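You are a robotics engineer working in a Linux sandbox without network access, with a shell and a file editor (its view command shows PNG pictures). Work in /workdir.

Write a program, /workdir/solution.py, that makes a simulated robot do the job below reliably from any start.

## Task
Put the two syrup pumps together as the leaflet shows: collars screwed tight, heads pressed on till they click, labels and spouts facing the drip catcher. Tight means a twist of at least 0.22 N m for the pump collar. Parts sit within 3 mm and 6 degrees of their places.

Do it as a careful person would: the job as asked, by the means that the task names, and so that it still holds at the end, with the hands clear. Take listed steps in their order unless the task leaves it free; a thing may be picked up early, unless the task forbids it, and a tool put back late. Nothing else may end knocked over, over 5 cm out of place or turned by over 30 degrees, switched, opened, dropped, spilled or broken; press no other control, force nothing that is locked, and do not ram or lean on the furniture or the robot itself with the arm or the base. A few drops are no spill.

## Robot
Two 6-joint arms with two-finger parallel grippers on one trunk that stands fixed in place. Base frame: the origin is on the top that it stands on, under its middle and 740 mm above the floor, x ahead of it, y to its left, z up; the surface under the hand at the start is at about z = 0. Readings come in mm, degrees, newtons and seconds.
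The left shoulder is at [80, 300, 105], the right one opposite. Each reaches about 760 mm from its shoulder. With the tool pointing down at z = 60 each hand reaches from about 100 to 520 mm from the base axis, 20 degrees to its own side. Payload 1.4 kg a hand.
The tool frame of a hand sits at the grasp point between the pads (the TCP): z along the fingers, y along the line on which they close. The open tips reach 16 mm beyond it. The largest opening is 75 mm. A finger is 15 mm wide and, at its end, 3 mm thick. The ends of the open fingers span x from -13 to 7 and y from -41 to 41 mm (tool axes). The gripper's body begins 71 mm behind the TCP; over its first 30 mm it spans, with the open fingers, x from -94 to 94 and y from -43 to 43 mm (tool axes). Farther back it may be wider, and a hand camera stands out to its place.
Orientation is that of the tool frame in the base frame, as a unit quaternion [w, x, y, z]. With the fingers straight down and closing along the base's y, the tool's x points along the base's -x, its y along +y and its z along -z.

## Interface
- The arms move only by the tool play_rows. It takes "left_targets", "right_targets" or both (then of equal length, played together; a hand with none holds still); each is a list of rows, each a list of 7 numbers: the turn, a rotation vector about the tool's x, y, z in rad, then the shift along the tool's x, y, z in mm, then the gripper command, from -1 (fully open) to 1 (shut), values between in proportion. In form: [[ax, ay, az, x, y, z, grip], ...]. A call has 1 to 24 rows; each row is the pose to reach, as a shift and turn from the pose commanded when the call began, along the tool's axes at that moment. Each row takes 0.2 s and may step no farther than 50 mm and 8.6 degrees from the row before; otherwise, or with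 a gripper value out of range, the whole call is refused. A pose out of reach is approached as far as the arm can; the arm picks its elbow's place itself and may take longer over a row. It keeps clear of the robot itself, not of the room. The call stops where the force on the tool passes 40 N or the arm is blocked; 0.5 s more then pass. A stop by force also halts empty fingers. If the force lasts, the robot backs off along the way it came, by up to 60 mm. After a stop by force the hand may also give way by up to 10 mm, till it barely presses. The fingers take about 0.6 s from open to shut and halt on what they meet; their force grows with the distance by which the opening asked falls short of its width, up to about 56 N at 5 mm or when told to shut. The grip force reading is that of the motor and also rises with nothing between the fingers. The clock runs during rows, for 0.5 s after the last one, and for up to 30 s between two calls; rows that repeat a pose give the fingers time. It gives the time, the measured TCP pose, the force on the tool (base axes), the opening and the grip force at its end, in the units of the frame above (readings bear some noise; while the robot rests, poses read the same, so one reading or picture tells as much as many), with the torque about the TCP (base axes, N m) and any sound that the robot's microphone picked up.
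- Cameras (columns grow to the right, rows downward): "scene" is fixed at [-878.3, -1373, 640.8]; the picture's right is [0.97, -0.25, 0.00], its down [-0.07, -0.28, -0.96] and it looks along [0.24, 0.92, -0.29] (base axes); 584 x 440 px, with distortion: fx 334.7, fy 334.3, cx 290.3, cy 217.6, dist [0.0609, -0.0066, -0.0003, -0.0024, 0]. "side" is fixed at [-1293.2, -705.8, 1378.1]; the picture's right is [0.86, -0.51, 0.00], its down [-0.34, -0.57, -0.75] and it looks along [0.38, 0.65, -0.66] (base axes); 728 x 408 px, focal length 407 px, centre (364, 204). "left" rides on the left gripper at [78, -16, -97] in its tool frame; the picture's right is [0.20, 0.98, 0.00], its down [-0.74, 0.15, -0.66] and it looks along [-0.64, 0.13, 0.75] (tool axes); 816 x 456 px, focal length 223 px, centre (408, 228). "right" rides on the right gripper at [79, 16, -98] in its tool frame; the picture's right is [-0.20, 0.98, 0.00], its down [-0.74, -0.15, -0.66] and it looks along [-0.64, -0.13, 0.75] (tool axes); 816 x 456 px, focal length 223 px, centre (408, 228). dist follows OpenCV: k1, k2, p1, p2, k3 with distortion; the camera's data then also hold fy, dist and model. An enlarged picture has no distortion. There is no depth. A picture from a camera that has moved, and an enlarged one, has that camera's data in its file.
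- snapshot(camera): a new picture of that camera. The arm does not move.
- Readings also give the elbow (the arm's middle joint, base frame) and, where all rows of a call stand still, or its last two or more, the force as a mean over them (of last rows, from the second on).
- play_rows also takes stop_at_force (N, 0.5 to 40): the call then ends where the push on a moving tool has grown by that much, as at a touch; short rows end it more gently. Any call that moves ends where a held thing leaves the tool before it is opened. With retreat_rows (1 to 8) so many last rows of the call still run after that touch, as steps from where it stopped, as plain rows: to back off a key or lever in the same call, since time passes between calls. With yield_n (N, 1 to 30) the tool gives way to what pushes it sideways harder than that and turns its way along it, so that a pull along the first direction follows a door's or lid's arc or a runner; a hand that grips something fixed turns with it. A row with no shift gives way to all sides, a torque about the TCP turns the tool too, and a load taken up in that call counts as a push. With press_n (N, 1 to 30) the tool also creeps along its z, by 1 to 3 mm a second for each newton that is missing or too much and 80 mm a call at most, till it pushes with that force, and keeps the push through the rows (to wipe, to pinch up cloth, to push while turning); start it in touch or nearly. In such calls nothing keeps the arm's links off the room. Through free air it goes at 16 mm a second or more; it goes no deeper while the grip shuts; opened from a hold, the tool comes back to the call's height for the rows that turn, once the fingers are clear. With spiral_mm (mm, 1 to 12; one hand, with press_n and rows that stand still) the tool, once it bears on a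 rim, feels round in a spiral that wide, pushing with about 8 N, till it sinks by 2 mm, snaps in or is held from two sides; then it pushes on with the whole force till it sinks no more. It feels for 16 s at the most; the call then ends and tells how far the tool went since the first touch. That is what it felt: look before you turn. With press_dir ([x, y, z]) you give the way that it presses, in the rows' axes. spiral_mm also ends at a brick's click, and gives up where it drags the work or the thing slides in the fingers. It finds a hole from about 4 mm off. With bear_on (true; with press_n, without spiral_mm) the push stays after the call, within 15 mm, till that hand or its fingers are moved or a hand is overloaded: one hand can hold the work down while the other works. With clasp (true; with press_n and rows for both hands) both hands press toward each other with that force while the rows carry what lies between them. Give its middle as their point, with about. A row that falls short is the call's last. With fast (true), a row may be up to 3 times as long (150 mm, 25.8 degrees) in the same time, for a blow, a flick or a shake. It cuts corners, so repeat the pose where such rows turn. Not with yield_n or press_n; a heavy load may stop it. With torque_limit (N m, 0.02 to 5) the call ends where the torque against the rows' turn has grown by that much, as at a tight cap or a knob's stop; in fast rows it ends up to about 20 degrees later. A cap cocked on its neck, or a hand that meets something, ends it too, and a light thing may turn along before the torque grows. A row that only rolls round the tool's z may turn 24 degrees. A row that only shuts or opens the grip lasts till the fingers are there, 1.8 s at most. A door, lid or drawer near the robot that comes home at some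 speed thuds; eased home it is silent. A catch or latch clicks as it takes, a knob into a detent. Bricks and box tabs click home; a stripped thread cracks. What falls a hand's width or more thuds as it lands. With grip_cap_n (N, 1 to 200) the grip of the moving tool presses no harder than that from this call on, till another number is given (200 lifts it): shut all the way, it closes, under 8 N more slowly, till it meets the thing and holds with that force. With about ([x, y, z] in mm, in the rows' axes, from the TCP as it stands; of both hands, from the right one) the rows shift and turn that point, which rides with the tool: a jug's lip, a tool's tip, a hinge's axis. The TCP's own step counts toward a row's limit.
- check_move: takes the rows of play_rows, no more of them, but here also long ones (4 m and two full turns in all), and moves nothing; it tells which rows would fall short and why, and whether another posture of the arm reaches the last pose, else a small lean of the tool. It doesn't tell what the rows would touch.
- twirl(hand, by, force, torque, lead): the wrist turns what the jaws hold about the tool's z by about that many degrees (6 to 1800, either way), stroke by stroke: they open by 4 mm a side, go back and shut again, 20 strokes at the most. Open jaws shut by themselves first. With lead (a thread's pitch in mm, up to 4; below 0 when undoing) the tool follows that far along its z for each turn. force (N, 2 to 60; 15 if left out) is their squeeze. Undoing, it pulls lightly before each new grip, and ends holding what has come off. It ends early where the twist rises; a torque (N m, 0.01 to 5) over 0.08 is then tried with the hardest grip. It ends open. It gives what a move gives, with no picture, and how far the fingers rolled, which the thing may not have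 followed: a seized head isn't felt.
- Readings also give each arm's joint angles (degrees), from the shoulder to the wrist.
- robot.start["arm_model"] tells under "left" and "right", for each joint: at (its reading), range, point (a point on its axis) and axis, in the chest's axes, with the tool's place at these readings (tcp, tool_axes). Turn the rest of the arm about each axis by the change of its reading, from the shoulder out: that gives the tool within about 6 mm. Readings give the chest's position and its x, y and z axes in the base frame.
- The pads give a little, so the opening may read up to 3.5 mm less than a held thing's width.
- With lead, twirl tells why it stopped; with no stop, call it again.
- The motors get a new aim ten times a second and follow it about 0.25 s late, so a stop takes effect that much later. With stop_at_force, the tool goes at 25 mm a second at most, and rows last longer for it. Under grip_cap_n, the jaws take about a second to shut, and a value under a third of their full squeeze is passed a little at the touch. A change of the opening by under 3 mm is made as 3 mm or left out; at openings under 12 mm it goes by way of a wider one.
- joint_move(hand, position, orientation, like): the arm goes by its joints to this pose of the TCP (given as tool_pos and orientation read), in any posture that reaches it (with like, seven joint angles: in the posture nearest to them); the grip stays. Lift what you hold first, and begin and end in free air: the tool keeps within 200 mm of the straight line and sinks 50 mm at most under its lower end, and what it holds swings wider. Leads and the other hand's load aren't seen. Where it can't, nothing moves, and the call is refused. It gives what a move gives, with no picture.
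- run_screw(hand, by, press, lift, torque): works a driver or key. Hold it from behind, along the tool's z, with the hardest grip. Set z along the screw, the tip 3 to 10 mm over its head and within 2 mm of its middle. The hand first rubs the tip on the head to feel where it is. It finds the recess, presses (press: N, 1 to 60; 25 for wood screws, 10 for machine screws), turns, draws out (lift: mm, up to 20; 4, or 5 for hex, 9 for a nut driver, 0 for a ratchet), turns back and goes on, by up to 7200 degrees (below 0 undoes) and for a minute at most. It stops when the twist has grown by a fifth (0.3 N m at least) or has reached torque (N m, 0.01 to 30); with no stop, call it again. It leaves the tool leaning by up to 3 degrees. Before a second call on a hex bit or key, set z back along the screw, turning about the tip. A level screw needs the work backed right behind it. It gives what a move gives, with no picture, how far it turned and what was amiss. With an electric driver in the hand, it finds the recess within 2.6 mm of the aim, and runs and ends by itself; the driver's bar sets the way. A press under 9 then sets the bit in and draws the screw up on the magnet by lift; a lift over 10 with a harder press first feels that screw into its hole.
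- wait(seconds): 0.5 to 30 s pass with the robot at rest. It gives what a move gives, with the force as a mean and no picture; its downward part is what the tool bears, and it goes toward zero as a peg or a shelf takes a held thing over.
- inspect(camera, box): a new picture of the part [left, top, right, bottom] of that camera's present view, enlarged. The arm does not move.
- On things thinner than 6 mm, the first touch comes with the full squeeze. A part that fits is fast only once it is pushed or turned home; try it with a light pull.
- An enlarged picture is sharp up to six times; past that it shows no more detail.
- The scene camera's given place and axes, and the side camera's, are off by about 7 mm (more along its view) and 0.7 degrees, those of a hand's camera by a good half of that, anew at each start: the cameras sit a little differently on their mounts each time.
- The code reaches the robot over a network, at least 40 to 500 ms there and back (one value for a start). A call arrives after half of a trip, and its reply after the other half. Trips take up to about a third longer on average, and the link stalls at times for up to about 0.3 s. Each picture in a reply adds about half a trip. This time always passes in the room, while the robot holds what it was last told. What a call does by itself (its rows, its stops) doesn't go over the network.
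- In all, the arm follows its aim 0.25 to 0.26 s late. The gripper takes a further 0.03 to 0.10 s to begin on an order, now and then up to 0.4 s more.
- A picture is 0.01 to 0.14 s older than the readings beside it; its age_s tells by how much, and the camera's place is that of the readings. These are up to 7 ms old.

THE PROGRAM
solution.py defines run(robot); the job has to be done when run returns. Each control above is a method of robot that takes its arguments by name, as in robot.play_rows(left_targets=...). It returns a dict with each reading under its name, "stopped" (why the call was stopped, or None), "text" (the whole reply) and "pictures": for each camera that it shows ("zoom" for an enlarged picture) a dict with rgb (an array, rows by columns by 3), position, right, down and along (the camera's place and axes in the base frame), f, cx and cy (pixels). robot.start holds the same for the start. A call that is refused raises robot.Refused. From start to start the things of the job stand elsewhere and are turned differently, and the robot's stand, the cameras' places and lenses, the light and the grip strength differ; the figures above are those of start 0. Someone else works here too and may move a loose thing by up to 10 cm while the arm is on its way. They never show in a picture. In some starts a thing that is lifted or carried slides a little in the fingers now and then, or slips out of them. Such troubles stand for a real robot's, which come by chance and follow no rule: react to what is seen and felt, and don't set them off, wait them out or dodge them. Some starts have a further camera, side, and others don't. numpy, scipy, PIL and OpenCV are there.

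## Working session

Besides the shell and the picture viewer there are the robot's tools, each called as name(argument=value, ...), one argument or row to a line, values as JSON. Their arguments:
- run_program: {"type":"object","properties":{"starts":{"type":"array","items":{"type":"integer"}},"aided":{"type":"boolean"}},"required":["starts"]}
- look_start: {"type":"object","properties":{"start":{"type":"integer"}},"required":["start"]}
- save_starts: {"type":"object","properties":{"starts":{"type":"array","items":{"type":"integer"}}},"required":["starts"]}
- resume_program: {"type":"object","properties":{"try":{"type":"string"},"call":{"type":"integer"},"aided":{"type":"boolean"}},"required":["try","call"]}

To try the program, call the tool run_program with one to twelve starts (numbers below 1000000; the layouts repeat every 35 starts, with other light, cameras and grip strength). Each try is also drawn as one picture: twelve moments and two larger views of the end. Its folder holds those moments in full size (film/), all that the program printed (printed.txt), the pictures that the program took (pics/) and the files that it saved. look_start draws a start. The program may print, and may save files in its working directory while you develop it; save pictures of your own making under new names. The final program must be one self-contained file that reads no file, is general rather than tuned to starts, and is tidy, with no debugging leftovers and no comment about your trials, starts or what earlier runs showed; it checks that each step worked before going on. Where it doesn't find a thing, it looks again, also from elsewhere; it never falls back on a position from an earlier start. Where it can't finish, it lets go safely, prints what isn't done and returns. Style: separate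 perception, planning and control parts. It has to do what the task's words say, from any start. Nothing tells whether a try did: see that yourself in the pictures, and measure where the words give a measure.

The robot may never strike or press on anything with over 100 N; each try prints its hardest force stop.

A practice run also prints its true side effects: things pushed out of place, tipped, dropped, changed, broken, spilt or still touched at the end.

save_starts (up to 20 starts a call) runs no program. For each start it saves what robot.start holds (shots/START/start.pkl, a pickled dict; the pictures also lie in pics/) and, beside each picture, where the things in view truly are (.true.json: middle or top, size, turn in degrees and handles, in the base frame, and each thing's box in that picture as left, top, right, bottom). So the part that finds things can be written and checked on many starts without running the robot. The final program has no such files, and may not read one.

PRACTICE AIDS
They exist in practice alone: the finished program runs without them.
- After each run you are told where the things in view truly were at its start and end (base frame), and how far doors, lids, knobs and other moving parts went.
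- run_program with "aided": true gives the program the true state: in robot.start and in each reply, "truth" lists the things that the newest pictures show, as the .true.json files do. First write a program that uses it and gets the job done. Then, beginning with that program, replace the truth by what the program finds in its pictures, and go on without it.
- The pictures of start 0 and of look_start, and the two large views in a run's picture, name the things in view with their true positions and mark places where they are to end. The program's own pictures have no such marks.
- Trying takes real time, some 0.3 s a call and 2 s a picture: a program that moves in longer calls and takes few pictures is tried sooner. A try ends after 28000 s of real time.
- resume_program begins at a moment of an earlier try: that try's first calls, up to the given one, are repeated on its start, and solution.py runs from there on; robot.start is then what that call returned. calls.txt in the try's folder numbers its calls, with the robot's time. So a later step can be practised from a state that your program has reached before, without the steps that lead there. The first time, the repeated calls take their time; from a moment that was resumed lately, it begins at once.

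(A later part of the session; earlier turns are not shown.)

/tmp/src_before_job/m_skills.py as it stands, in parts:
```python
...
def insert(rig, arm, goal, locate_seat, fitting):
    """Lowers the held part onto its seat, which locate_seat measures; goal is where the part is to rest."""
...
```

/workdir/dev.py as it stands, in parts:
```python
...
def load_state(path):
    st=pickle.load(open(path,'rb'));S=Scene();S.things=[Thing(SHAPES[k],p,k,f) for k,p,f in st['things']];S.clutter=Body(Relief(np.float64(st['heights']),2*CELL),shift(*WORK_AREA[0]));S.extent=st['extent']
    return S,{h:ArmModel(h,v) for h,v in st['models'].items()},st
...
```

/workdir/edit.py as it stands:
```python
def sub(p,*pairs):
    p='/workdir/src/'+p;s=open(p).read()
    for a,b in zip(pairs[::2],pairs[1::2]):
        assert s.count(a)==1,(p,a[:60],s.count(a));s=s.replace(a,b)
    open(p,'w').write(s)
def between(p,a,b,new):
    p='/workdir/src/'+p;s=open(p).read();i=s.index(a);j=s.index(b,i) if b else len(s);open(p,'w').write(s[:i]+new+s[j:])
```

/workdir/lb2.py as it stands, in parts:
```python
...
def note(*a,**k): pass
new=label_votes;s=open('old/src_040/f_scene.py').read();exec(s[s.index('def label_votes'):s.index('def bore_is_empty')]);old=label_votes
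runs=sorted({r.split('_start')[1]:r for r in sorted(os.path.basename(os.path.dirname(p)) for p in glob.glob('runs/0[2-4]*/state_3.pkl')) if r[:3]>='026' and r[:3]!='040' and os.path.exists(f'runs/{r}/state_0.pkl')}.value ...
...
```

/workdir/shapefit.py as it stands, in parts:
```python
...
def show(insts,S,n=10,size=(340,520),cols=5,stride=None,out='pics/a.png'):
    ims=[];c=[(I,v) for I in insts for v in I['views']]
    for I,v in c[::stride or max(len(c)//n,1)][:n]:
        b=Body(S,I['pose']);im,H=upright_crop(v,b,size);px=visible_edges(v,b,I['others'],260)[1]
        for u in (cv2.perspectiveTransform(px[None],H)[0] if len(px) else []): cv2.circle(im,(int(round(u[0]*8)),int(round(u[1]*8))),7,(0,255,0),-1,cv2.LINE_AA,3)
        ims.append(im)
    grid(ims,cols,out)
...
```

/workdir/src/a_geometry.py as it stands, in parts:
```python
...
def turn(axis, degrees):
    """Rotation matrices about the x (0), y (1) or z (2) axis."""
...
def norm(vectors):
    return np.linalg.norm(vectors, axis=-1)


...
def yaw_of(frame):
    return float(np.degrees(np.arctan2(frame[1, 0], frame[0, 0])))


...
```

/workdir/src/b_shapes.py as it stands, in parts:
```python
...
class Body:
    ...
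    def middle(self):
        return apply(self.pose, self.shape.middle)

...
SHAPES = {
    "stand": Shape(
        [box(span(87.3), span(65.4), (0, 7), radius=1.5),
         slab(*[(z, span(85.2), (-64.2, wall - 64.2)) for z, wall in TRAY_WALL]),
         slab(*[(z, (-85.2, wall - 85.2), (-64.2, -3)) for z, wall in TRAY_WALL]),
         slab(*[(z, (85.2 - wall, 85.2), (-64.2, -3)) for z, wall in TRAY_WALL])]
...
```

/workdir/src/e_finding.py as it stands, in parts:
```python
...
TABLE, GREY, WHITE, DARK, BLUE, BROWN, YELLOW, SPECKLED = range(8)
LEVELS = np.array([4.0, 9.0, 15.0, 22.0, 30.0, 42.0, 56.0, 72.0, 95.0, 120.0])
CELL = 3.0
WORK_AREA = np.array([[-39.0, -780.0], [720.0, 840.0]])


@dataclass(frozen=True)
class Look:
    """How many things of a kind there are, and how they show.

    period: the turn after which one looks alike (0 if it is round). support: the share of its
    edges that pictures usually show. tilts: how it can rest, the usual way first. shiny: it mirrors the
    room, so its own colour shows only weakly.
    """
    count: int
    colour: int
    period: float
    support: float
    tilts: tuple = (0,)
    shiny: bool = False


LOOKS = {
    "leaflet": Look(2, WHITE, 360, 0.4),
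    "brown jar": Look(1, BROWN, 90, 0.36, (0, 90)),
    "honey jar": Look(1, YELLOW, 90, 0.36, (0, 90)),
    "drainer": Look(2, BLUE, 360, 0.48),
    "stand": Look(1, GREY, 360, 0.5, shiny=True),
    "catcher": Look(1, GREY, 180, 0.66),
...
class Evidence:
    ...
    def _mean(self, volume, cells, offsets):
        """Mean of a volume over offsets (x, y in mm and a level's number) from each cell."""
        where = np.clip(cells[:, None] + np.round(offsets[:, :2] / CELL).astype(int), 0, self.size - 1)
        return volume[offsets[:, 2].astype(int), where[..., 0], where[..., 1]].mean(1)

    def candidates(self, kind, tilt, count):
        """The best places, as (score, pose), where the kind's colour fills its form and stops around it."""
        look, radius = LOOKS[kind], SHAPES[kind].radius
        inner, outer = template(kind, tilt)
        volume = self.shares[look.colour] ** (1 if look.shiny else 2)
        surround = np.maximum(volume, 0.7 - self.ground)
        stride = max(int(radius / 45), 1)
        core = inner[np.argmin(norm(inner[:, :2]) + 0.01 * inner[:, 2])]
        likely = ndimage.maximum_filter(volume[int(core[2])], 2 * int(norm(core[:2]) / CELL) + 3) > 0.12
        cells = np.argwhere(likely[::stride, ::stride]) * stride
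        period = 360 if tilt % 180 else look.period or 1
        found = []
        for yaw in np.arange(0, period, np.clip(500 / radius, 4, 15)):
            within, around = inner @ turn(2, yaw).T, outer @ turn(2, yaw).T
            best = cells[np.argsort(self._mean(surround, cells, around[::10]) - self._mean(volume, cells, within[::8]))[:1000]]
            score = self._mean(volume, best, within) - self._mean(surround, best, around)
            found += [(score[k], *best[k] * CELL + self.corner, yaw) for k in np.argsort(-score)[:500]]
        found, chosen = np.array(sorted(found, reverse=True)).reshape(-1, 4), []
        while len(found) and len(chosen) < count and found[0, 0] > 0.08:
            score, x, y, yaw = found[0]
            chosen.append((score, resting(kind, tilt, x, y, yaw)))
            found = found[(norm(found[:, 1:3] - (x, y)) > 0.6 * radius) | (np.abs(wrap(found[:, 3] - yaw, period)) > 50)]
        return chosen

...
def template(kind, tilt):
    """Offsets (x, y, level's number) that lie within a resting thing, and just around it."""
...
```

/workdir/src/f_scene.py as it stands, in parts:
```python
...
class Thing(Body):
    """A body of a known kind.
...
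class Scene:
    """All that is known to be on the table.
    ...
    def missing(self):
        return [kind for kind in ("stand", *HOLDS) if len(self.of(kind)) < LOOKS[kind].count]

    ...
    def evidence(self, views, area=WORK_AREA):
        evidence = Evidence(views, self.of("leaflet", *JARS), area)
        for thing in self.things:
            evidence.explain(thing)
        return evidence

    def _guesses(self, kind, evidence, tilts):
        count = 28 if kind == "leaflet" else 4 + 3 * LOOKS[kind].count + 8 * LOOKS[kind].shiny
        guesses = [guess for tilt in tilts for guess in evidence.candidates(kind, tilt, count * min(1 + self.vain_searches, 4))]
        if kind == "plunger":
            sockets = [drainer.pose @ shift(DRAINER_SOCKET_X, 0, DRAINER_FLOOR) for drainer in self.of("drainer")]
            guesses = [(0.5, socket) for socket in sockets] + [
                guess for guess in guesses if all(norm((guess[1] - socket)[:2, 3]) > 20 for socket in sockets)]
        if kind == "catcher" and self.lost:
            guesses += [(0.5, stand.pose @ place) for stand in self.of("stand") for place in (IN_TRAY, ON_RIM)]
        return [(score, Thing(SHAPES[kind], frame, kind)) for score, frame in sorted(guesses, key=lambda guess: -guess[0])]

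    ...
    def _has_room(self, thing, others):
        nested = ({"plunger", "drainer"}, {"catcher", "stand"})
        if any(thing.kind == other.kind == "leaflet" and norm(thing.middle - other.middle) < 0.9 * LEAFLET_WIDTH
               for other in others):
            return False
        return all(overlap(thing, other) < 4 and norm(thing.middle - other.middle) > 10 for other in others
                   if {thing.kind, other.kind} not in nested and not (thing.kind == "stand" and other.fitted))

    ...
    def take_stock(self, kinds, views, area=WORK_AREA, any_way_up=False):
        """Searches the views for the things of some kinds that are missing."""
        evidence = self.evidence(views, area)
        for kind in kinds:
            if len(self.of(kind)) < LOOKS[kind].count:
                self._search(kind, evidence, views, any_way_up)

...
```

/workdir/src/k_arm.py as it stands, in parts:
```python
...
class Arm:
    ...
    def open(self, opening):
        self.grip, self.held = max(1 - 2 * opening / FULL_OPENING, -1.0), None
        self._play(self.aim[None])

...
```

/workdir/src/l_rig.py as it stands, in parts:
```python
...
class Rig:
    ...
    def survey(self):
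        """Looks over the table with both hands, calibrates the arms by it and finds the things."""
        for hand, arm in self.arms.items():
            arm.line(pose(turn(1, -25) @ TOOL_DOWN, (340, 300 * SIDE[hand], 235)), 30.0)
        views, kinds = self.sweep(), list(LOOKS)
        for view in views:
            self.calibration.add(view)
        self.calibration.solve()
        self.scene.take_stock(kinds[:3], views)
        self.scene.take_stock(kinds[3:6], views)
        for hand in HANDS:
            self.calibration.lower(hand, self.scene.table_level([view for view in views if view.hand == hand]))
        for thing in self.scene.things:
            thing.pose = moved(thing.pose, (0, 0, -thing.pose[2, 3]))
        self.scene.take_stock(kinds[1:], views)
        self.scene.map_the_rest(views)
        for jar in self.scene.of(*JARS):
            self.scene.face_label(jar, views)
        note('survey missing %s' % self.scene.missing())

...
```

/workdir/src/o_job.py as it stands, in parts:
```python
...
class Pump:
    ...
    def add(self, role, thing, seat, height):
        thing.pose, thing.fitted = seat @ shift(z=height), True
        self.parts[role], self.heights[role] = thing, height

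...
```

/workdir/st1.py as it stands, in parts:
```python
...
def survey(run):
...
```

View /workdir/pics/a.png

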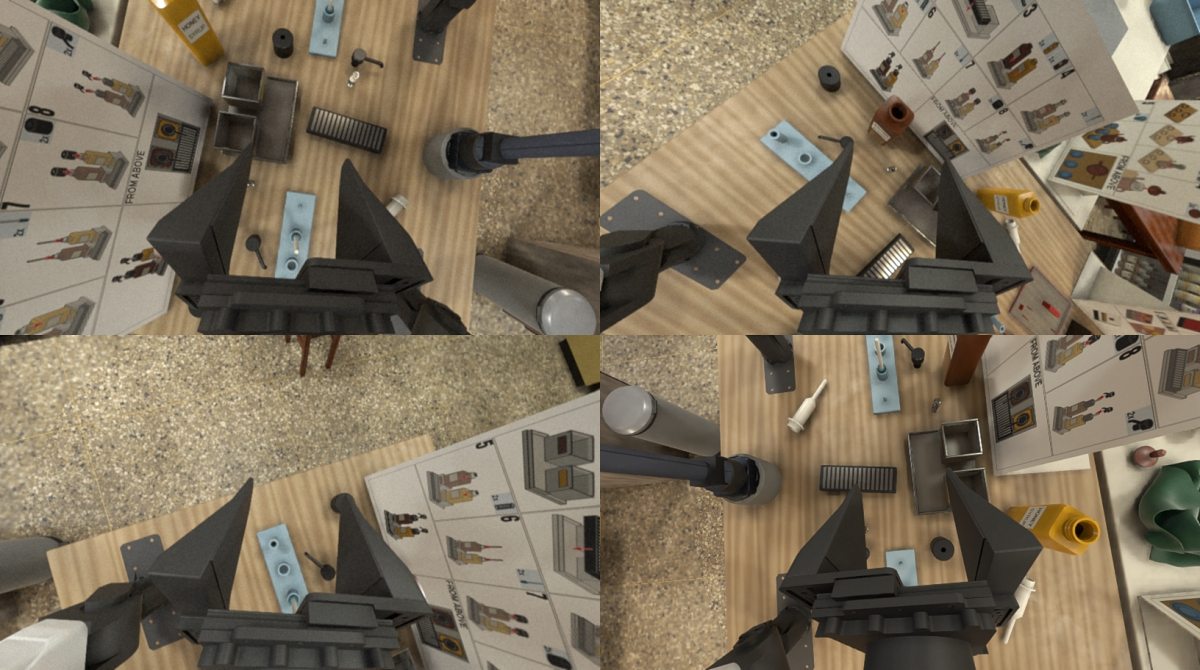

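```bash
cd /workdir && export OMP_NUM_THREADS=1 && grep -h "found leaflet" runs/055_start6*/notes.txt | cut -c8-; grep -ho "leaflet middle[^;]*" -r runs/*/*.txt 2>/dev/null | sort -u | head -3; python3 - <<'P'
import glob,json
s=set()
for f in glob.glob('/workdir/shots/*/pics/*.true.json')+glob.glob('/workdir/shots/*/*.true.json'):
    d=json.load(open(f));d=d if isinstance(d,list) else d.get('things',d)
    for t in d:
        if 'leaflet' in str(t.get('name')): s.add((int(f.split('/')[3]),tuple(round(x) for x in t['middle']),round(t.get('turn',t.get('turn_deg',999)))))
print(sorted(s))
P
cat > sv3.py <<'P'
from st1 import *
runs=sorted({r.split('_start')[1]:r for r in sorted(os.path.basename(os.path.dirname(p)) for p in glob.glob('runs/0[345]*/state_0.pkl'))}.values())[::-1][:56]
def cands(E,volume,count=12):
    kind='leaflet';radius=SHAPES[kind].radius;inner,outer=template(kind,0);self=E
    surround = np.maximum(volume, 0.7 - self.ground);stride=max(int(radius/45),1)
    cells=np.argwhere(np.ones(self.size,bool)[::stride,::stride])*stride;found=[]
    for yaw in np.arange(-114,-65,4):
        within, around = inner @ turn(2, yaw).T, outer @ turn(2, yaw).T
        best = cells[np.argsort(self._mean(surround, cells, around[::10]) - self._mean(volume, cells, within[::8]))[:1000]]
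        score = self._mean(volume, best, within) - self._mean(surround, best, around)
        found += [(score[k], *best[k] * CELL + self.corner, yaw) for k in np.argsort(-score)[:500]]
    found, chosen = np.array(sorted(found, reverse=True)).reshape(-1, 4), []
    while len(found) and len(chosen) < count:
        score, x, y, yaw = found[0];chosen.append((round(score,2),int(x),int(y),int(yaw)))
        found = found[(norm(found[:, 1:3] - (x, y)) > 0.6 * radius)]
    return chosen
for run in runs[int(sys.argv[1])::2]:
    try: V,st=survey(run)
    except Exception as e: continue
    S=Scene();E=S.evidence(V)
    print(run,'W2',cands(E,E.shares[WHITE]**2,2),'G1',cands(E,E.shares[GREY],3),flush=True)
P
(python3 sv3.py 0 > /tmp/a0.txt 2>&1 & python3 sv3.py 1 > /tmp/a1.txt 2>&1; wait); cat /tmp/a0.txt /tmp/a1.txt | sed 's/np.float64//g; s/[(),]//g; s/_start/_/'
```

```text
found leaflet s1.57 lean 0 at [ 593.8 -467.1  138.3]
found leaflet s1.46 lean 0 at [588.2 579.5 139.3]
found leaflet s1.71 lean 0 at [597.2 181.9 132.8]
found leaflet s1.19 lean 0 at [ 605.1 -798.   133.7]
found leaflet s1.73 lean 0 at [606.5 283.1 133.8]
found leaflet s1.67 lean 0 at [ 604.3 -771.4  132.1]
found leaflet s1.40 lean 0 at [605.7 139.9 133.1]
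found leaflet s1.02 lean 1 at [ 607.4 -776.8  131.9]
found leaflet s1.57 lean 0 at [599.5 389.5 135.3]
found leaflet s1.16 lean 0 at [ 592.2 -607.9  137.2]
found leaflet s1.06 lean 0 at [ 490.1 -756.2  134.2]
found leaflet s0.71 lean 1 at [493.2 332.4 132. ]
found leaflet s1.67 lean 0 at [ 603.1 -765.6  133. ]
found leaflet s1.62 lean 0 at [608.4 275.8 133. ]
found leaflet s1.70 lean 0 at [607.  383.7 134.8]
found leaflet s1.18 lean 0 at [ 597.5 -608.6  135.3]
found leaflet s1.62 lean 0 at [600.5 174.3 133.9]
found leaflet s1.18 lean 0 at [ 590.2 -792.9  134.9]
found leaflet s1.57 lean 0 at [ 586.1 -772.5  134.9]
found leaflet s1.49 lean 0 at [576.2 165.6 135.3]
055_69 W2 [0.48 591 -780 -90 0.43 576 165 -90] G1 [0.81 576 165 -90 0.6 591 -780 -90 0.44 411 -375 -90]
055_67 W2 [0.67 606 390 -90 0.45 606 -660 -90] G1 [0.9 606 390 -90 0.53 606 -660 -90 0.48 381 285 -82]
055_65 W2 [0.3 66 810 -94 0.21 606 165 -90] G1 [0.63 606 165 -90 0.49 426 0 -82 0.4 411 -465 -86]
055_63 W2 [0.44 606 135 -94 0.37 621 300 -94] G1 [0.71 606 135 -94 0.52 426 -180 -94 0.48 426 -480 -86]
055_61 W2 [0.39 591 315 -90 0.29 606 150 -86] G1 [0.65 606 180 -86 0.46 426 75 -82 0.44 591 345 -90]
045_32 W2 [0.69 606 390 -90 0.44 606 555 -90] G1 [0.91 606 390 -90 0.5 606 -660 -90 0.5 606 555 -90]
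045_25 W2 [0.61 591 -480 -90 0.35 606 -315 -94] G1 [0.71 591 -480 -90 0.54 291 -780 -90 0.52 411 510 -82]
043_56 W2 [0.56 606 195 -90 0.42 606 360 -90] G1 [0.83 606 195 -90 0.5 606 360 -90 0.49 426 75 -82]
043_193 W2 [0.56 591 255 -90 0.53 591 -780 -90] G1 [0.76 591 255 -90 0.58 591 -780 -90 0.46 591 420 -90]
043_191 W2 [0.71 606 -570 -90 0.48 621 -780 -86] G1 [0.75 606 -570 -90 0.71 606 465 -86 0.49 606 -735 -90]
043_189 W2 [0.51 591 -735 -90 0.48 606 435 -94] G1 [0.72 606 285 -90 0.6 591 -720 -90 0.51 606 450 -94]
043_187 W2 [0.6 561 -765 -90 0.38 546 390 -86] G1 [0.65 561 225 -86 0.63 561 -780 -90 0.46 396 180 -86]
043_185 W2 [0.44 606 -765 -90 0.39 606 300 -90] G1 [0.7 606 300 -90 0.53 606 -765 -90 0.44 396 180 -86]
042_23 W2 [0.34 591 210 -86 0.2 441 -450 -82] G1 [0.76 591 210 -86 0.47 441 -450 -82 0.38 606 45 -82]
042_21 W2 [0.55 606 195 -90 0.42 606 360 -90] G1 [0.82 606 195 -90 0.5 606 360 -94 0.45 426 75 -82]
042_184 W2 [0.45 591 165 -90 0.41 591 330 -90] G1 [0.79 591 165 -90 0.55 591 -780 -94 0.51 591 330 -90]
042_182 W2 [0.55 591 270 -86 0.5 606 -720 -90] G1 [0.77 591 300 -90 0.61 606 -780 -90 0.47 591 465 -90]
041_180 W2 [0.6 591 285 -94 0.58 591 -675 -90] G1 [0.78 591 285 -90 0.69 591 -675 -90 0.57 606 450 -94]
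041_177 W2 [0.42 591 150 -90 0.38 576 315 -86] G1 [0.77 591 150 -90 0.48 576 315 -86 0.46 411 -465 -90]
040_176 W2 [0.63 561 180 -86 0.43 546 345 -86] G1 [0.95 561 180 -86 0.53 576 -15 -82 0.53 546 345 -86]
040_159 W2 [0.51 606 285 -90 0.45 621 -765 -90] G1 [0.69 621 285 -90 0.5 621 -765 -90 0.48 621 450 -94]
039_156 W2 [0.68 606 -570 -90 0.47 606 -735 -90] G1 [0.75 606 -570 -90 0.73 606 465 -86 0.51 606 -735 -90]
039_151 W2 [0.71 606 390 -90 0.6 621 -660 -90] G1 [0.92 606 390 -90 0.67 621 -660 -90 0.5 606 225 -90]
038_152 W2 [0.62 561 -780 -90 0.38 561 390 -94] G1 [0.65 561 -780 -90 0.64 561 225 -86 0.44 396 180 -86]
037_155 W2 [0.47 621 165 -90 0.37 621 330 -90] G1 [0.75 621 165 -90 0.43 621 330 -90 0.43 456 60 -86]
037_149 W2 [0.52 591 165 -90 0.43 591 330 -90] G1 [0.81 591 180 -90 0.55 591 -780 -94 0.51 591 345 -90]
036_89 W2 [0.53 621 -765 -90 0.5 606 285 -86] G1 [0.7 621 285 -90 0.57 621 -765 -90 0.48 441 -390 -90]
036_146 W2 [0.44 591 45 -94 0.43 606 210 -94] G1 [0.72 606 45 -90 0.53 606 210 -94 0.44 606 -780 -94]
055_68 W2 [0.46 606 315 -94 0.32 606 150 -86] G1 [0.67 606 165 -86 0.53 606 330 -94 0.51 456 75 -98]
055_66 W2 [0.6 606 -780 -90 0.55 606 270 -90] G1 [0.77 606 270 -90 0.65 606 -765 -90 0.51 606 435 -90]
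055_64 W2 [0.5 606 510 -94 0.37 606 345 -86] G1 [0.68 606 390 -90 0.5 606 555 -94 0.45 591 -675 -90]
055_62 W2 [0.63 606 285 -90 0.57 606 -780 -90] G1 [0.82 606 285 -90 0.63 606 -780 -90 0.49 426 195 -86]
055_60 W2 [0.73 591 -480 -90 0.39 591 -645 -90] G1 [0.81 591 -480 -90 0.57 591 585 -90 0.53 276 -780 -90]
045_26 W2 [0.4 591 180 -90 0.38 591 345 -86] G1 [0.66 606 180 -86 0.46 426 75 -82 0.43 426 -480 -90]
043_58 W2 [0.31 591 210 -86 0.21 441 -465 -82] G1 [0.73 591 210 -86 0.47 441 -465 -82 0.41 636 -780 -90]
043_194 W2 [0.51 606 285 -86 0.48 621 -765 -90] G1 [0.69 621 285 -86 0.52 621 -765 -90 0.48 441 -375 -86]
043_192 W2 [0.64 606 375 -90 0.51 591 -675 -90] G1 [0.87 606 375 -90 0.6 591 -675 -94 0.48 606 540 -90]
043_190 W2 [0.47 621 165 -90 0.36 621 330 -90] G1 [0.73 621 165 -90 0.49 606 -780 -94 0.44 621 330 -90]
043_188 W2 [0.33 606 315 -90 0.27 606 150 -86] G1 [0.62 606 165 -86 0.5 501 -450 -86 0.46 441 45 -82]
043_186 W2 [0.69 606 390 -90 0.58 621 -660 -90] G1 [0.92 606 390 -90 0.65 621 -660 -90 0.5 606 225 -90]
042_24 W2 [0.43 606 300 -94 0.29 606 -735 -94] G1 [0.73 606 195 -90 0.49 606 -780 -94 0.47 606 360 -90]
042_22 W2 [0.58 606 -615 -90 0.57 576 420 -90] G1 [0.79 576 420 -90 0.63 606 -570 -90 0.59 606 -735 -90]
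042_20 W2 [0.51 606 -780 -90 0.49 606 285 -94] G1 [0.74 606 285 -90 0.59 606 -780 -90 0.46 621 450 -98]
042_183 W2 [0.65 606 375 -90 0.6 591 -675 -90] G1 [0.88 606 390 -90 0.67 591 -675 -90 0.46 606 555 -90]
041_181 W2 [0.49 591 45 -94 0.46 606 210 -94] G1 [0.72 591 45 -90 0.53 606 210 -94 0.44 606 -780 -94]
041_179 W2 [0.59 606 -480 -90 0.37 621 -315 -94] G1 [0.7 606 -480 -90 0.68 621 585 -90 0.47 291 -780 -94]
040_178 W2 [0.61 621 180 -90 0.38 621 345 -90] G1 [0.91 621 180 -90 0.49 621 15 -90 0.46 426 45 -94]
040_175 W2 [0.5 531 240 -90 0.36 531 -750 -94] G1 [0.8 531 240 -90 0.57 531 -780 -94 0.46 351 90 -94]
040_157 W2 [0.68 606 375 -90 0.57 591 -675 -90] G1 [0.87 606 375 -90 0.64 591 -675 -90 0.48 606 210 -90]
039_153 W2 [0.33 606 315 -90 0.27 621 150 -86] G1 [0.62 606 165 -86 0.49 501 -450 -86 0.46 336 45 -106]
038_158 W2 [0.57 591 -780 -90 0.53 591 255 -90] G1 [0.73 591 255 -90 0.63 591 -780 -90 0.46 591 420 -90]
038_148 W2 [0.67 606 390 -90 0.6 591 -675 -90] G1 [0.9 606 390 -90 0.68 591 -675 -90 0.47 606 555 -90]
037_154 W2 [0.54 591 -720 -90 0.49 606 435 -94] G1 [0.71 606 285 -90 0.64 591 -720 -90 0.53 606 450 -94]
037_147 W2 [0.6 606 -720 -90 0.57 591 270 -86] G1 [0.79 591 300 -90 0.64 606 -720 -90 0.47 591 465 -90]
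036_88 W2 [0.56 591 255 -90 0.48 591 -780 -90] G1 [0.76 591 255 -90 0.57 591 -750 -94 0.45 591 420 -90]
036_145 W2 [0.6 591 285 -94 0.56 591 -675 -90] G1 [0.76 591 285 -90 0.64 591 -675 -90 0.57 606 450 -94]Traceback (most recent call last):
  File "<stdin>", line 6, in <module>
KeyError: 'middle'
```

```bash
cd /workdir && export OMP_NUM_THREADS=1 && python3 - <<'P'
import sys; sys.path.insert(0,'/workdir')
from edit import *
sub('f_scene.py','''        count = 28 if kind == "leaflet" else 4 + 3 * LOOKS[kind].count + 8 * LOOKS[kind].shiny
        guesses = [guess for tilt in tilts for guess in evidence.candidates(kind, tilt, count * min(1 + self.vain_searches, 4))]''','''        count = (4 + 3 * LOOKS[kind].count + 8 * LOOKS[kind].mottled) * min(1 + self.vain_searches, 4)
        guesses = [guess for tilt in tilts for guess in evidence.candidates(kind, tilt, count)]''')
sub('e_finding.py','''edges that pictures usually show. tilts: how it can rest, the usual way first. shiny: it mirrors the
    room, so its own colour shows only weakly.''','''edges that pictures usually show. tilts: how it can rest, the usual way first. mottled: it is printed
    on or mirrors the room, so its own colour shows only weakly. yaws: the span of its turns, if it has one.''',
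'    shiny: bool = False\n','    mottled: bool = False\n    yaws: tuple = None\n',
'Look(2, WHITE, 360, 0.4),','Look(2, GREY, 360, 0.55, mottled=True, yaws=FACING_THE_ROBOT),',
'0.5, shiny=True','0.5, mottled=True','look.shiny','look.mottled',
'np.arange(0, period, np.clip','np.arange(*look.yaws or (0, period), np.clip',
'CELL = 3.0\n','CELL = 3.0\nFACING_THE_ROBOT = (-134, -45)\n')
P
grep -n "shiny" src/*.py; cat > sv1.py <<'P'
from st1 import *
runs=sorted({r.split('_start')[1]:r for r in sorted(os.path.basename(os.path.dirname(p)) for p in glob.glob('runs/0[45]*/state_0.pkl'))}.values())
_b=Scene._best_apart
def b(self,found,count):
    c=_b(self,found,count);rest=[(round(s,2),*t.middle[:2].astype(int)) for _,s,t in sorted(found,key=lambda e:-e[1]) if self._has_room(t,[x for _,x in c])][:1]
    print([(round(s,2),*t.middle[:2].astype(int),round(yaw_of(t.pose))) for s,t in c],'next',rest,flush=True);return c
Scene._best_apart=b
for run in runs[::-1][int(sys.argv[1])::2]:
    try: V,st=survey(run)
    except Exception: continue
    S=Scene();print(run,end=' ')
    S.take_stock(['leaflet'],V)
P
(python3 sv1.py 0 > /tmp/a0.txt 2>&1 & python3 sv1.py 1 > /tmp/a1.txt 2>&1; wait); cat /tmp/a0.txt /tmp/a1.txt | sed 's/np.float64//g; s/np.int64//g; s/[(),]//g; s/_start/_/'
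```

```text
055_69 [1.05 584 -771 -91 0.89 575 166 -89] next [0.53 416 -379]
055_67 [1.0 606 384 -89 1.08 596 -663 -90] next [0.5 333 786]
055_65 [0.95 598 163 -92 0.76 591 -788 -91] next [0.5 74 643]
055_63 [0.93 605 140 -95 0.7 606 -775 -92] next [0.47 212 627]
055_61 [0.99 597 183 -89 0.85 603 -795 -91] next [0.59 159 638]
045_32 [1.05 606 384 -89 0.97 594 -664 -91] next [0.51 194 816]
045_25 [1.01 593 -468 -90 0.94 589 580 -89] next [0.72 293 -767]
043_56 [1.08 604 200 -89 0.68 606 -766 -91] next [0.61 259 649]
043_193 [1.04 595 258 -90 1.13 579 -773 -91] next [0.63 241 838]
043_191 [1.09 606 -557 -90 1.04 599 462 -88] next [0.49 426 -176]
043_189 [1.13 598 286 -91 1.09 590 -719 -91] next [0.75 159 787]
043_187 [0.96 552 -766 -90 0.92 553 233 -90] next [0.5 341 -388]
043_185 [1.02 604 305 -90 1.1 605 -759 -90] next [0.65 90 747]
042_23 [0.96 586 209 -87] next [0.68 631 -765]
042_21 [1.14 603 201 -89 0.75 607 -790 -89] next [0.5 90 651]
042_184 [1.09 593 174 -91 0.76 -9 640 -91] next [0.68 582 -800]
042_182 [1.07 592 305 -89 0.84 600 -797 -90] next [0.6 210 790]
041_180 [1.09 597 287 -92 1.02 588 -668 -90] next [0.59 408 -269]
041_177 [1.04 582 158 -88 0.78 590 -797 -90] next [0.61 137 785]
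040_176 [0.97 559 178 -86 0.77 601 -787 -91] next [0.57 420 -332]
040_159 [1.2 612 280 -90 1.1 608 -765 -90] next [0.56 259 690]
055_68 [1.01 600 173 -91 0.82 588 -791 -91] next [0.75 48 816]
055_66 [1.12 601 -764 -90 1.0 607 276 -89] next [0.73 81 754]
055_64 [0.99 599 389 -91 1.0 592 -665 -90] next [0.59 415 -267]
055_62 [1.1 606 284 -92 1.19 602 -770 -90] next [0.64 -30 617]
055_60 [1.12 592 -468 -90 0.84 588 580 -89] next [0.67 294 -768]
045_26 [1.0 596 181 -89 0.79 602 -765 -91] next [0.62 54 646]
043_58 [0.99 587 207 -87 0.7 632 -774 -88] next [0.62 364 -204]
043_194 [1.21 612 279 -90 1.17 609 -765 -90] next [0.62 176 723]
043_192 [1.08 607 376 -91 1.14 585 -674 -91] next [0.78 359 838]
043_190 [1.04 621 161 -92 0.77 602 -783 -92] next [0.52 220 597]
043_188 [1.03 610 159 -90 0.89 612 -795 -90] next [0.67 53 640]
043_186 [1.26 605 389 -89 1.0 615 -656 -90] next [0.57 376 798]
042_24 [1.04 603 193 -92 0.83 594 -786 -91] next [0.64 103 674]
042_22 [1.1 575 416 -89 1.01 598 -563 -90] next [0.56 377 -174]
042_20 [1.1 601 278 -92 1.16 597 -767 -90] next [0.73 143 771]
042_183 [1.09 607 384 -90 0.98 586 -668 -91] next [0.65 352 807]
041_181 [0.98 598 51 -93 0.81 596 -801 -92] next [0.79 87 823]
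041_179 [0.99 609 -467 -90 0.99 616 588 -89] next [0.71 294 -792]
040_178 [1.09 618 176 -90 0.82 608 -778 -91] next [0.51 116 608]
040_175 [1.06 535 239 -91 0.86 527 -837 -92] next [0.56 113 701]
040_157 [1.13 607 373 -91 1.15 584 -674 -91] next [0.67 355 803]
```

```bash
cd /workdir && export OMP_NUM_THREADS=1 && python3 - <<'P'
import sys; sys.path.insert(0,'/workdir')
from edit import *
sub('e_finding.py','WORK_AREA = np.array([[-39.0, -780.0], [720.0, 840.0]])\n','WORK_AREA = np.array([[-39.0, -780.0], [720.0, 840.0]])\nFAR_SIDE = WORK_AREA + [[369, 0], [0, 0]]\n')
sub('l_rig.py','''        self.scene.take_stock(kinds[:3], views)
''','''        self.scene.take_stock(kinds[:1], views, FAR_SIDE)
        self.scene.take_stock(kinds[1:3], views)
''')
P
cat > sv4.py <<'P'
# full offline survey; compares with the places known after the run's first step
from st1 import *
runs=sys.argv[2:] or sorted({r.split('_start')[1]:r for r in sorted(os.path.basename(os.path.dirname(p)) for p in glob.glob('runs/0[45]*/state_0.pkl'))}.values())[::-1]
for run in runs[int(sys.argv[1])::2]:
    try: V,st=survey(run)
    except Exception: continue
    N=[];import st1;st1.note=lambda s,*a:N.append(s)
    S=Scene();k=list(LOOKS);t0=time.time()
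    S.take_stock(k[:1],V,FAR_SIDE);S.take_stock(k[1:3],V);S.take_stock(k[3:6],V);S.take_stock(k[1:],V)
    old=[Thing(SHAPES[a],p,a) for a,p,f in st['things']]
    sup=[float(n.split(' s')[-1].split()[0]) if n.split(' s')[-1][0].isdigit() else 0 for n in N if n.startswith('found')]
    new=[(t.kind,t.middle.astype(int),s) for t,s in zip(S.things,sup) if not any(o.kind==t.kind and norm(o.middle-t.middle)<12 for o in old) and not (t.kind=='leaflet' and t.middle[1]<-600)]
    gone=[(o.kind,o.middle.astype(int)) for o in old if not any(o.kind==t.kind and norm(o.middle-t.middle)<12 for t in S.things) and not (o.kind=='leaflet' and o.middle[1]<-600)]
    print(run,'%.0fs'%(time.time()-t0),'missing',S.missing(),'new',new,'gone',gone,'weak',[(t.kind,s) for t,s in zip(S.things,sup) if s<0.95 and t.kind!='leaflet'],flush=True)
P
(timeout 560 python3 sv4.py 0 > /tmp/a0.txt 2>&1 & timeout 560 python3 sv4.py 1 > /tmp/a1.txt 2>&1; wait); cat /tmp/a0.txt /tmp/a1.txt | sed "s/array//g; s/[(),']//g; s/_start/_/"
```

```text
055_69 75s missing [] new [] gone [] weak [barrel 0.93]
055_67 58s missing [] new [] gone [] weak [barrel 0.83 plunger 0.94]
055_65 44s missing [] new [leaflet [598 163 134] 0.95 collar [440 338  16] 1.04 head [355 241  14] 1.01 spring [ 215 -125   13] 1.27] gone [leaflet [493 332 132] head [ 211 -151   12] spring [ 228 -637   11]] weak []
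055_63 91s missing [] new [] gone [] weak [stand 0.87 barrel 0.87 collar 0.87 collar 0.9]
055_61 48s missing [] new [] gone [] weak [head 0.79]
045_32 54s missing [] new [barrel [413 567  12] 0.86] gone [leaflet [604 538 132]] weak [barrel 0.86 plunger 0.87]
045_25 49s missing [] new [leaflet [588 580 135] 0.93] gone [leaflet [ 590 -306  132]] weak [barrel 0.93 collar 0.87 head 0.79]
043_56 64s missing [] new [] gone [leaflet [603 355 132]] weak [collar 0.94 head 0.92]
043_193 42s missing [] new [] gone [] weak []
055_68 41s missing [] new [] gone [] weak []
055_66 41s missing [] new [] gone [] weak []
055_64 75s missing [] new [] gone [] weak [barrel 0.84 plunger 0.89]
055_62 56s missing [] new [] gone [] weak [barrel 0.94]
055_60 56s missing [] new [] gone [] weak [barrel 0.91 collar 0.91]
045_26 54s missing [] new [head [275 -69  11] 0.77 spring [267 402  14] 1.32] gone [head [288 401   2] spring [524 -94  13]] weak [head 0.77]
043_58 60s missing [] new [] gone [] weak [barrel 0.94 collar 0.86]
043_194 67s missing [] new [] gone [] weak [barrel 0.94]
043_192 43s missing [] new [] gone [] weak [plunger 0.92]
043_190 63s missing [] new [] gone [] weak [barrel 0.91]
```

```bash
cd /workdir && export OMP_NUM_THREADS=1 && ls runs/055_start61 | grep -v "^im\|^state" | head; sed -n 1,22p runs/055_start61/notes.txt | cut -c1-120; awk '/STEP 15/{f=1} f' runs/055_start61/notes.txt | grep '^[0-9]' | cut -c1-170; cat runs/055_start61/printed.txt | tail; tail -3 runs/055_start61/calls.txt
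```

```text
fits.pkl
log.pkl
notes.txt
pics
printed.txt
solution.py
0 t0 STEP 0 look over the table
40 t88 found leaflet s1.71 lean 0 at [597.2 181.9 132.8]
40 t88 found leaflet s1.19 lean 0 at [ 605.1 -798.   133.7]
40 t88 found brown jar s1.73 lean 0 at [392.3 150.3  67.2]
40 t88 found honey jar s1.80 lean 0 at [ 521.9 -200.    67. ]
40 t88 found drainer s1.31 lean 0 at [ 320.2 -292.2   22.1]
40 t88 found drainer s1.25 lean 0 at [299.3 232.9  23. ]
40 t88 found stand s1.14 lean 0 at [408.  -13.4  23.3]
40 t88 found catcher s1.21 lean 0 at [190.4  47.    7.2]
40 t88 found barrel s1.27 lean 85 at [ 194.4 -177.1   10.3]
40 t88 found barrel s1.09 lean 84 at [384.9 235.9  12.2]
40 t88 found plunger s1.14 lean 0 at [299.3 206.2  44.9]
40 t88 found plunger s1.09 lean 0 at [ 322.5 -264.2   46. ]
40 t88 found collar s1.16 lean 0 at [177.7 252.6  15.7]
40 t88 found collar s1.09 lean 0 at [ 425.3 -156.    15.2]
40 t88 found head s1.04 lean 1 at [ 266.1 -108.6   13.1]
40 t88 found head s0.75 lean 3 at [284.3 -69.   12.2]
40 t88 found spring s1.57 lean 0 at [389.8 343.9  14.6]
40 t88 found spring s1.53 lean 0 at [525.5 -92.7  14.3]
40 t88 label brown jar [3.  0.  1.  2.2] [0.  0.  1.  0.1]
40 t88 label honey jar [0.  2.9 4.1 2. ] [0. 0. 0. 2.]
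40 t88 survey missing []
1180 t1918 STEP 15 fit the head of the honey jar
1237 t2047 doubted []
1237 t2047 found head s1.13 lean 180 at [287.8 401.2  12.7]
1239 t2072 #198 measure head s0.77 n203 d[ 0.2  0.4 -0.1 -0.4  0.   0.1] at [265.4 402.3  26.3]
1239 t2072 searched everywhere: missing []
1239 t2072 move head left tilt 160 final False
1242 t2090 #199 measure head s0.80 n194 d[-0.2 -0.1 -0.1  1.1  0.1  0.4] at [266.5 402.5  26.6]
1248 t2098 #200 measure head s0.79 n199 d[-0.1 -0.   0.  -0.2 -0.  -0. ] at [266.4 402.5  26.6]
1252 t2105 gripped 16.4 of 18.0 miss 1.5
1254 t2107 #201 held head s0.81 n159 d[ 0.1 -0.   0.1  0.1  0.2 -0.3] at [265.7 402.4  48.8]
1254 t2107 draw in [-51.6 -73.8   0. ] of [   0.  -150.1    0. ] rise 10
1258 t2118 #202 held head s0.74 n158 d[-0.2 -1.4  3.   1.3 -0.   0.2] at [303.9 -45.8 186.2]
Setback: the catcher isn't where it was.
Setback: the head isn't where it was.tail: cannot open 'runs/055_start61/calls.txt' for reading: No such file or directory
```

```bash
cd /workdir && cat src/m_skills.py; cat show.py
```

```text
# ======================================================================================
# Control: picking, placing and pushing
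# ======================================================================================

SQUEEZE = {"catcher": 25, "brown jar": 40, "honey jar": 40, "barrel": 25, "spring": 12, "plunger": 25, "collar": 45, "head": 35}


def grip(arm, thing, tool, hold):
    """Goes straight to a tool pose and shuts the fingers on a thing."""
    arm.line(tool, 8.0)
    arm.settle(tool)
    arm.shut(SQUEEZE[thing.kind])
    note('gripped %.1f of %.1f miss %.1f' % (arm.opening, hold.width, arm.miss(tool)))
    if not -4.5 < arm.opening - hold.width < 2.5:
        raise Mislaid(thing, f"the fingers missed the {thing.kind}")


def release(arm, spare=SPARE_OPENING):
    arm.relax()
    arm.open(arm.opening + 2 + spare)


def require_at(thing, planned, seen):
    """Gives up a grasp unless the thing was seen, and about as it lay when the grasp was planned."""
    if not seen:
        raise Mislaid(thing, f"the {thing.kind} isn't where it was")
    if norm(thing.middle - planned.middle) > 14 or thing.pose[:3, 2] @ planned.pose[:3, 2] < 0:
        raise Setback(f"the {thing.kind} lies otherwise than planned for")


def approach(rig, thing, move):
    """Brings the open hand of a move near a thing, and measures the thing on the way; returns the arm."""
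    arm, planned = rig.free_arm(move.hand), replace(thing)
    arm.open(move.grasp.hold.width + SPARE_OPENING)
    rig.travel_to(arm, thing.pose @ move.grasp.pose @ shift(z=-APPROACH))
    fit, vouched = rig.measure(arm, thing), thing.fitted or thing.refound or rig.arms[OTHER[arm.hand]].held is thing
    require_at(thing, planned, fit.shown if vouched else fit.clear)
    arm.settle(thing.pose @ move.grasp.pose @ shift(z=-APPROACH / 2), 1.5)
    require_at(thing, planned, not rig.measure(arm, thing, 1.0, 1.0).refuted)
    return arm


def take(rig, thing, move):
    """Takes hold of a thing with the grasp of a move, which centres it between the pads; returns the arm."""
    arm = approach(rig, thing, move)
    grip(arm, thing, thing.pose @ move.grasp.pose, move.grasp.hold)
    load = inverse(arm.tool) @ thing.pose
    arm.held, arm.hold, arm.load = thing, move.grasp.hold, shift(y=-apply(load @ move.grasp.pose, PAD)[1]) @ load
    thing.refound = False
    return arm


def lift(rig, arm):
    """Lifts the held thing free, and further by as much as it slides down in the fingers."""
    start, rise = arm.held.middle[2], lift_to_free(rig.scene, arm.held)
    arm.line(moved(arm.tool, UP * rise), 8.0)
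    rig.measure_held(arm)
    lacking = start + rise - arm.held.middle[2]
    if lacking > 10:
        with suppress(Unreachable):
            arm.line(moved(arm.tool, UP * lacking), 8.0)
        rig.measure_held(arm)


def draw_in(rig, arm):
    """Takes the held thing away from the table's border while it is still low, as far as there is room."""
    space, inward = rig.space(arm), rig.scene.way_in(shift(*arm.held.middle))
    for share, rise, veer in itertools.product((1.0, 0.6), (10, 35), (0, 35, -35)):
        way = share * turn(2, veer) @ inward
        path = space.straight(arm.joints, way + UP * rise) if norm(way) > 30 else None
        if path is not None:
            note('draw in %s of %s rise %d' % (way, inward, rise))
            return arm.follow(path)


def hand_over(rig, giver, move):
    """Holds the held thing out to the other hand, which takes it; returns that hand's arm."""
    rig.travel_to(giver, move.place.pose @ move.grasp.pose)
    rig.measure_held(giver)
    taker = take(rig, giver.held, move.onward)
    giver.held = None
    giver.open(giver.opening + SPARE_OPENING)
    giver.line(giver.tool @ shift(z=-APPROACH))
    rig.measure_held(taker)
    rig.park(giver)
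    return taker


def carry(rig, arm, place):
    """Brings the held thing over a place; returns the pose that the thing is to have there."""
    thing = arm.held
    grasps = alike_grasps(thing.kind, Grasp(inverse(arm.load), arm.hold))
    tool = Planner(rig.scene, rig.models, thing, grasps).best_tool(place, arm.hand)
    if tool is None:
        raise Unreachable(f"the {thing.kind} can't be put down as it is held")
    rig.travel_to(arm, moved(tool, UP * place.rise))
    return tool @ arm.load


def set_down(rig, arm, place):
    """Puts the held thing on the table."""
    thing, goal = arm.held, carry(rig, arm, place)
    rig.measure_held(arm)
    arm.settle(moved(goal, UP * 10) @ inverse(arm.load), 1.5)
    arm.lower(moved(goal, UP * -8) @ inverse(arm.load), 1.5, steered=12)
    release(arm)
    thing.pose = goal
    rig.withdraw(arm)
    if not rig.confirm(thing).shown:
        raise Mislaid(thing, f"the {thing.kind} didn't stay where it was put")


def put_aside(rig, arm):
    """Puts the held thing on the nearest free spot that suits the way it is held, else down where it is."""
    thing = arm.held
    planner = Planner(rig.scene, rig.models, thing)
    arm.relax()
    with suppress(Unreachable):
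        lift(rig, arm)
    for any_way_up in (False, True):
        for spot in sorted(itertools.islice(planner.free_spots(any_way_up), 120), key=planner.remoteness):
            with suppress(Unreachable):
                return set_down(rig, arm, spot)
    with suppress(Unreachable):
        arm.lower(moved(arm.tool, UP * -thing.points[:, 2].min()), 1.5, step=6.0)
    release(arm)
    raise Mislaid(thing, f"there was no good place to put the {thing.kind} down")


def shove(rig, thing, landmark, way, length, press=0.0):
    """Pushes a thing with the shut fingertips, or drags it as they press down on it.

    way is the frame, on a landmark thing, along whose y they go.
    """
    plan = best_shove(rig.scene, rig.models, thing, landmark.pose @ way, length)
    if plan is None:
        raise Unreachable(f"there is no room to push the {thing.kind}")
    arm, local_tool = rig.free_arm(plan[0]), inverse(landmark.pose) @ plan[1]
    arm.open(FULL_OPENING)
    rig.travel_to(arm, plan[1] @ shift(z=-APPROACH))
    fit = rig.measure(arm, landmark)
    if fit.telling and not fit.shown:
        raise Mislaid(landmark, f"the {landmark.kind} isn't where it was")
    arm.shut(10)
    tool, ahead = landmark.pose @ local_tool, unit((landmark.pose @ way)[:3, 1] * (1, 1, 0))
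    arm.line(moved(tool, UP * LIFT))
    if arm.lower(tool, steered=0, step=5.0) > 3:
        raise Setback(f"the fingers don't get down beside the {thing.kind}")
    for gone in np.arange(0 if press else 3, length + 9, 3):
        arm.through(moved(tool, ahead * gone)[None], force=(0, 0, -press))
        note('  shove %.0f at %s strain %s' % (gone, apply(inverse(landmark.pose), apply(arm.tool, PAD)), arm.force()))
        if (arm.tool - tool)[:3, 3] @ ahead > length or arm.force() @ ahead > 4:
            break
    arm.relax()
    arm.line(moved(arm.tool, -8 * ahead) @ shift(z=-APPROACH))
    arm.open(FULL_OPENING)


def push_free(rig, thing):
    """Pushes a thing that is too far off or hemmed in toward where it can be gripped."""
    if not rig.confirm(thing).shown:
        raise Mislaid(thing, f"the {thing.kind} isn't where it was")
    push = Planner(rig.scene, rig.models, thing).freeing_push()
    if push is None:
        raise Setback(f"there is no way to bring the {thing.kind} to its place")
    way, length = push
    note('push %s along %s by %.0f' % (thing.kind, way[:3, 1], length))
    shove(rig, thing, thing, inverse(thing.pose) @ way, length + SHOVE_GAP / 2)
    thing.pose = moved(thing.pose, way[:3, 1] * length)
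    if not rig.confirm(thing, 5.0).shown:
        raise Mislaid(thing, f"the {thing.kind} didn't go where it was pushed")


def choose_move(rig, thing, goal, shunned):
    """The next move toward a goal, or None. It is added to the shunned ones, in case it goes wrong."""
    planner = Planner(rig.scene, rig.models, thing)
    if not planner.can_reach(goal):
        raise Setback(f"no hand can get the {thing.kind} into its place")
    for _ in range(8):
        move = planner.next_move(goal, shunned)
        if move is None:
            break
        shunned.append(move)
        if planner.can_carry(move):
            return move
    return None


def bring(rig, thing, goal, shunned):
    """Brings a thing over its place in the assembly; returns the arm and the pose that the thing is to have."""
    for _ in range(6):
        if thing.is_standing_jar and not thing.label_known:
            rig.read_label(thing)
        move = choose_move(rig, thing, goal, shunned)
        if move is None:
            push_free(rig, thing)
            continue
        note('move %s %s tilt %.0f final %s' % (thing.kind, move.hand, lean_of(move.grasp.pose @ pose(TOOL_DOWN)), move.place.final))
        arm = take(rig, thing, move)
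        lift(rig, arm)
        draw_in(rig, arm)
        if move.onward:
            arm, move = hand_over(rig, arm, move), move.onward
        if move.place.final:
            return arm, carry(rig, arm, goal)
        set_down(rig, arm, move.place)
        shunned.pop()
    raise Setback(f"there is no good grasp to fit the {thing.kind} with")
# show.py run item...   item: #fit or picture number ; options w= c=
exec(open('dev.py').read())
run=sys.argv[1];o=dict(w=560,c=3);ims=[];F=None
for a in sys.argv[2:]:
    if '=' in a: o[a[0]]=int(a[2:]);continue
    r=run
    if ':' in a: r,a=a.split(':');F=None
    if a[0]=='f': F=F or load_fits(r);im=fit_image(F[int(a[1:])])
    else: im=cv2.convertScaleAbs(cv2.imread(sorted(glob.glob(f'runs/{r}/im{int(a):04d}*.png'))[-1]),alpha=1.5)
    cv2.putText(im,a,(8,30),0,1,(0,0,255),2);ims.append(im)
    if r!=run: F=None
sheet(ims,o['c'],o['w'])
```

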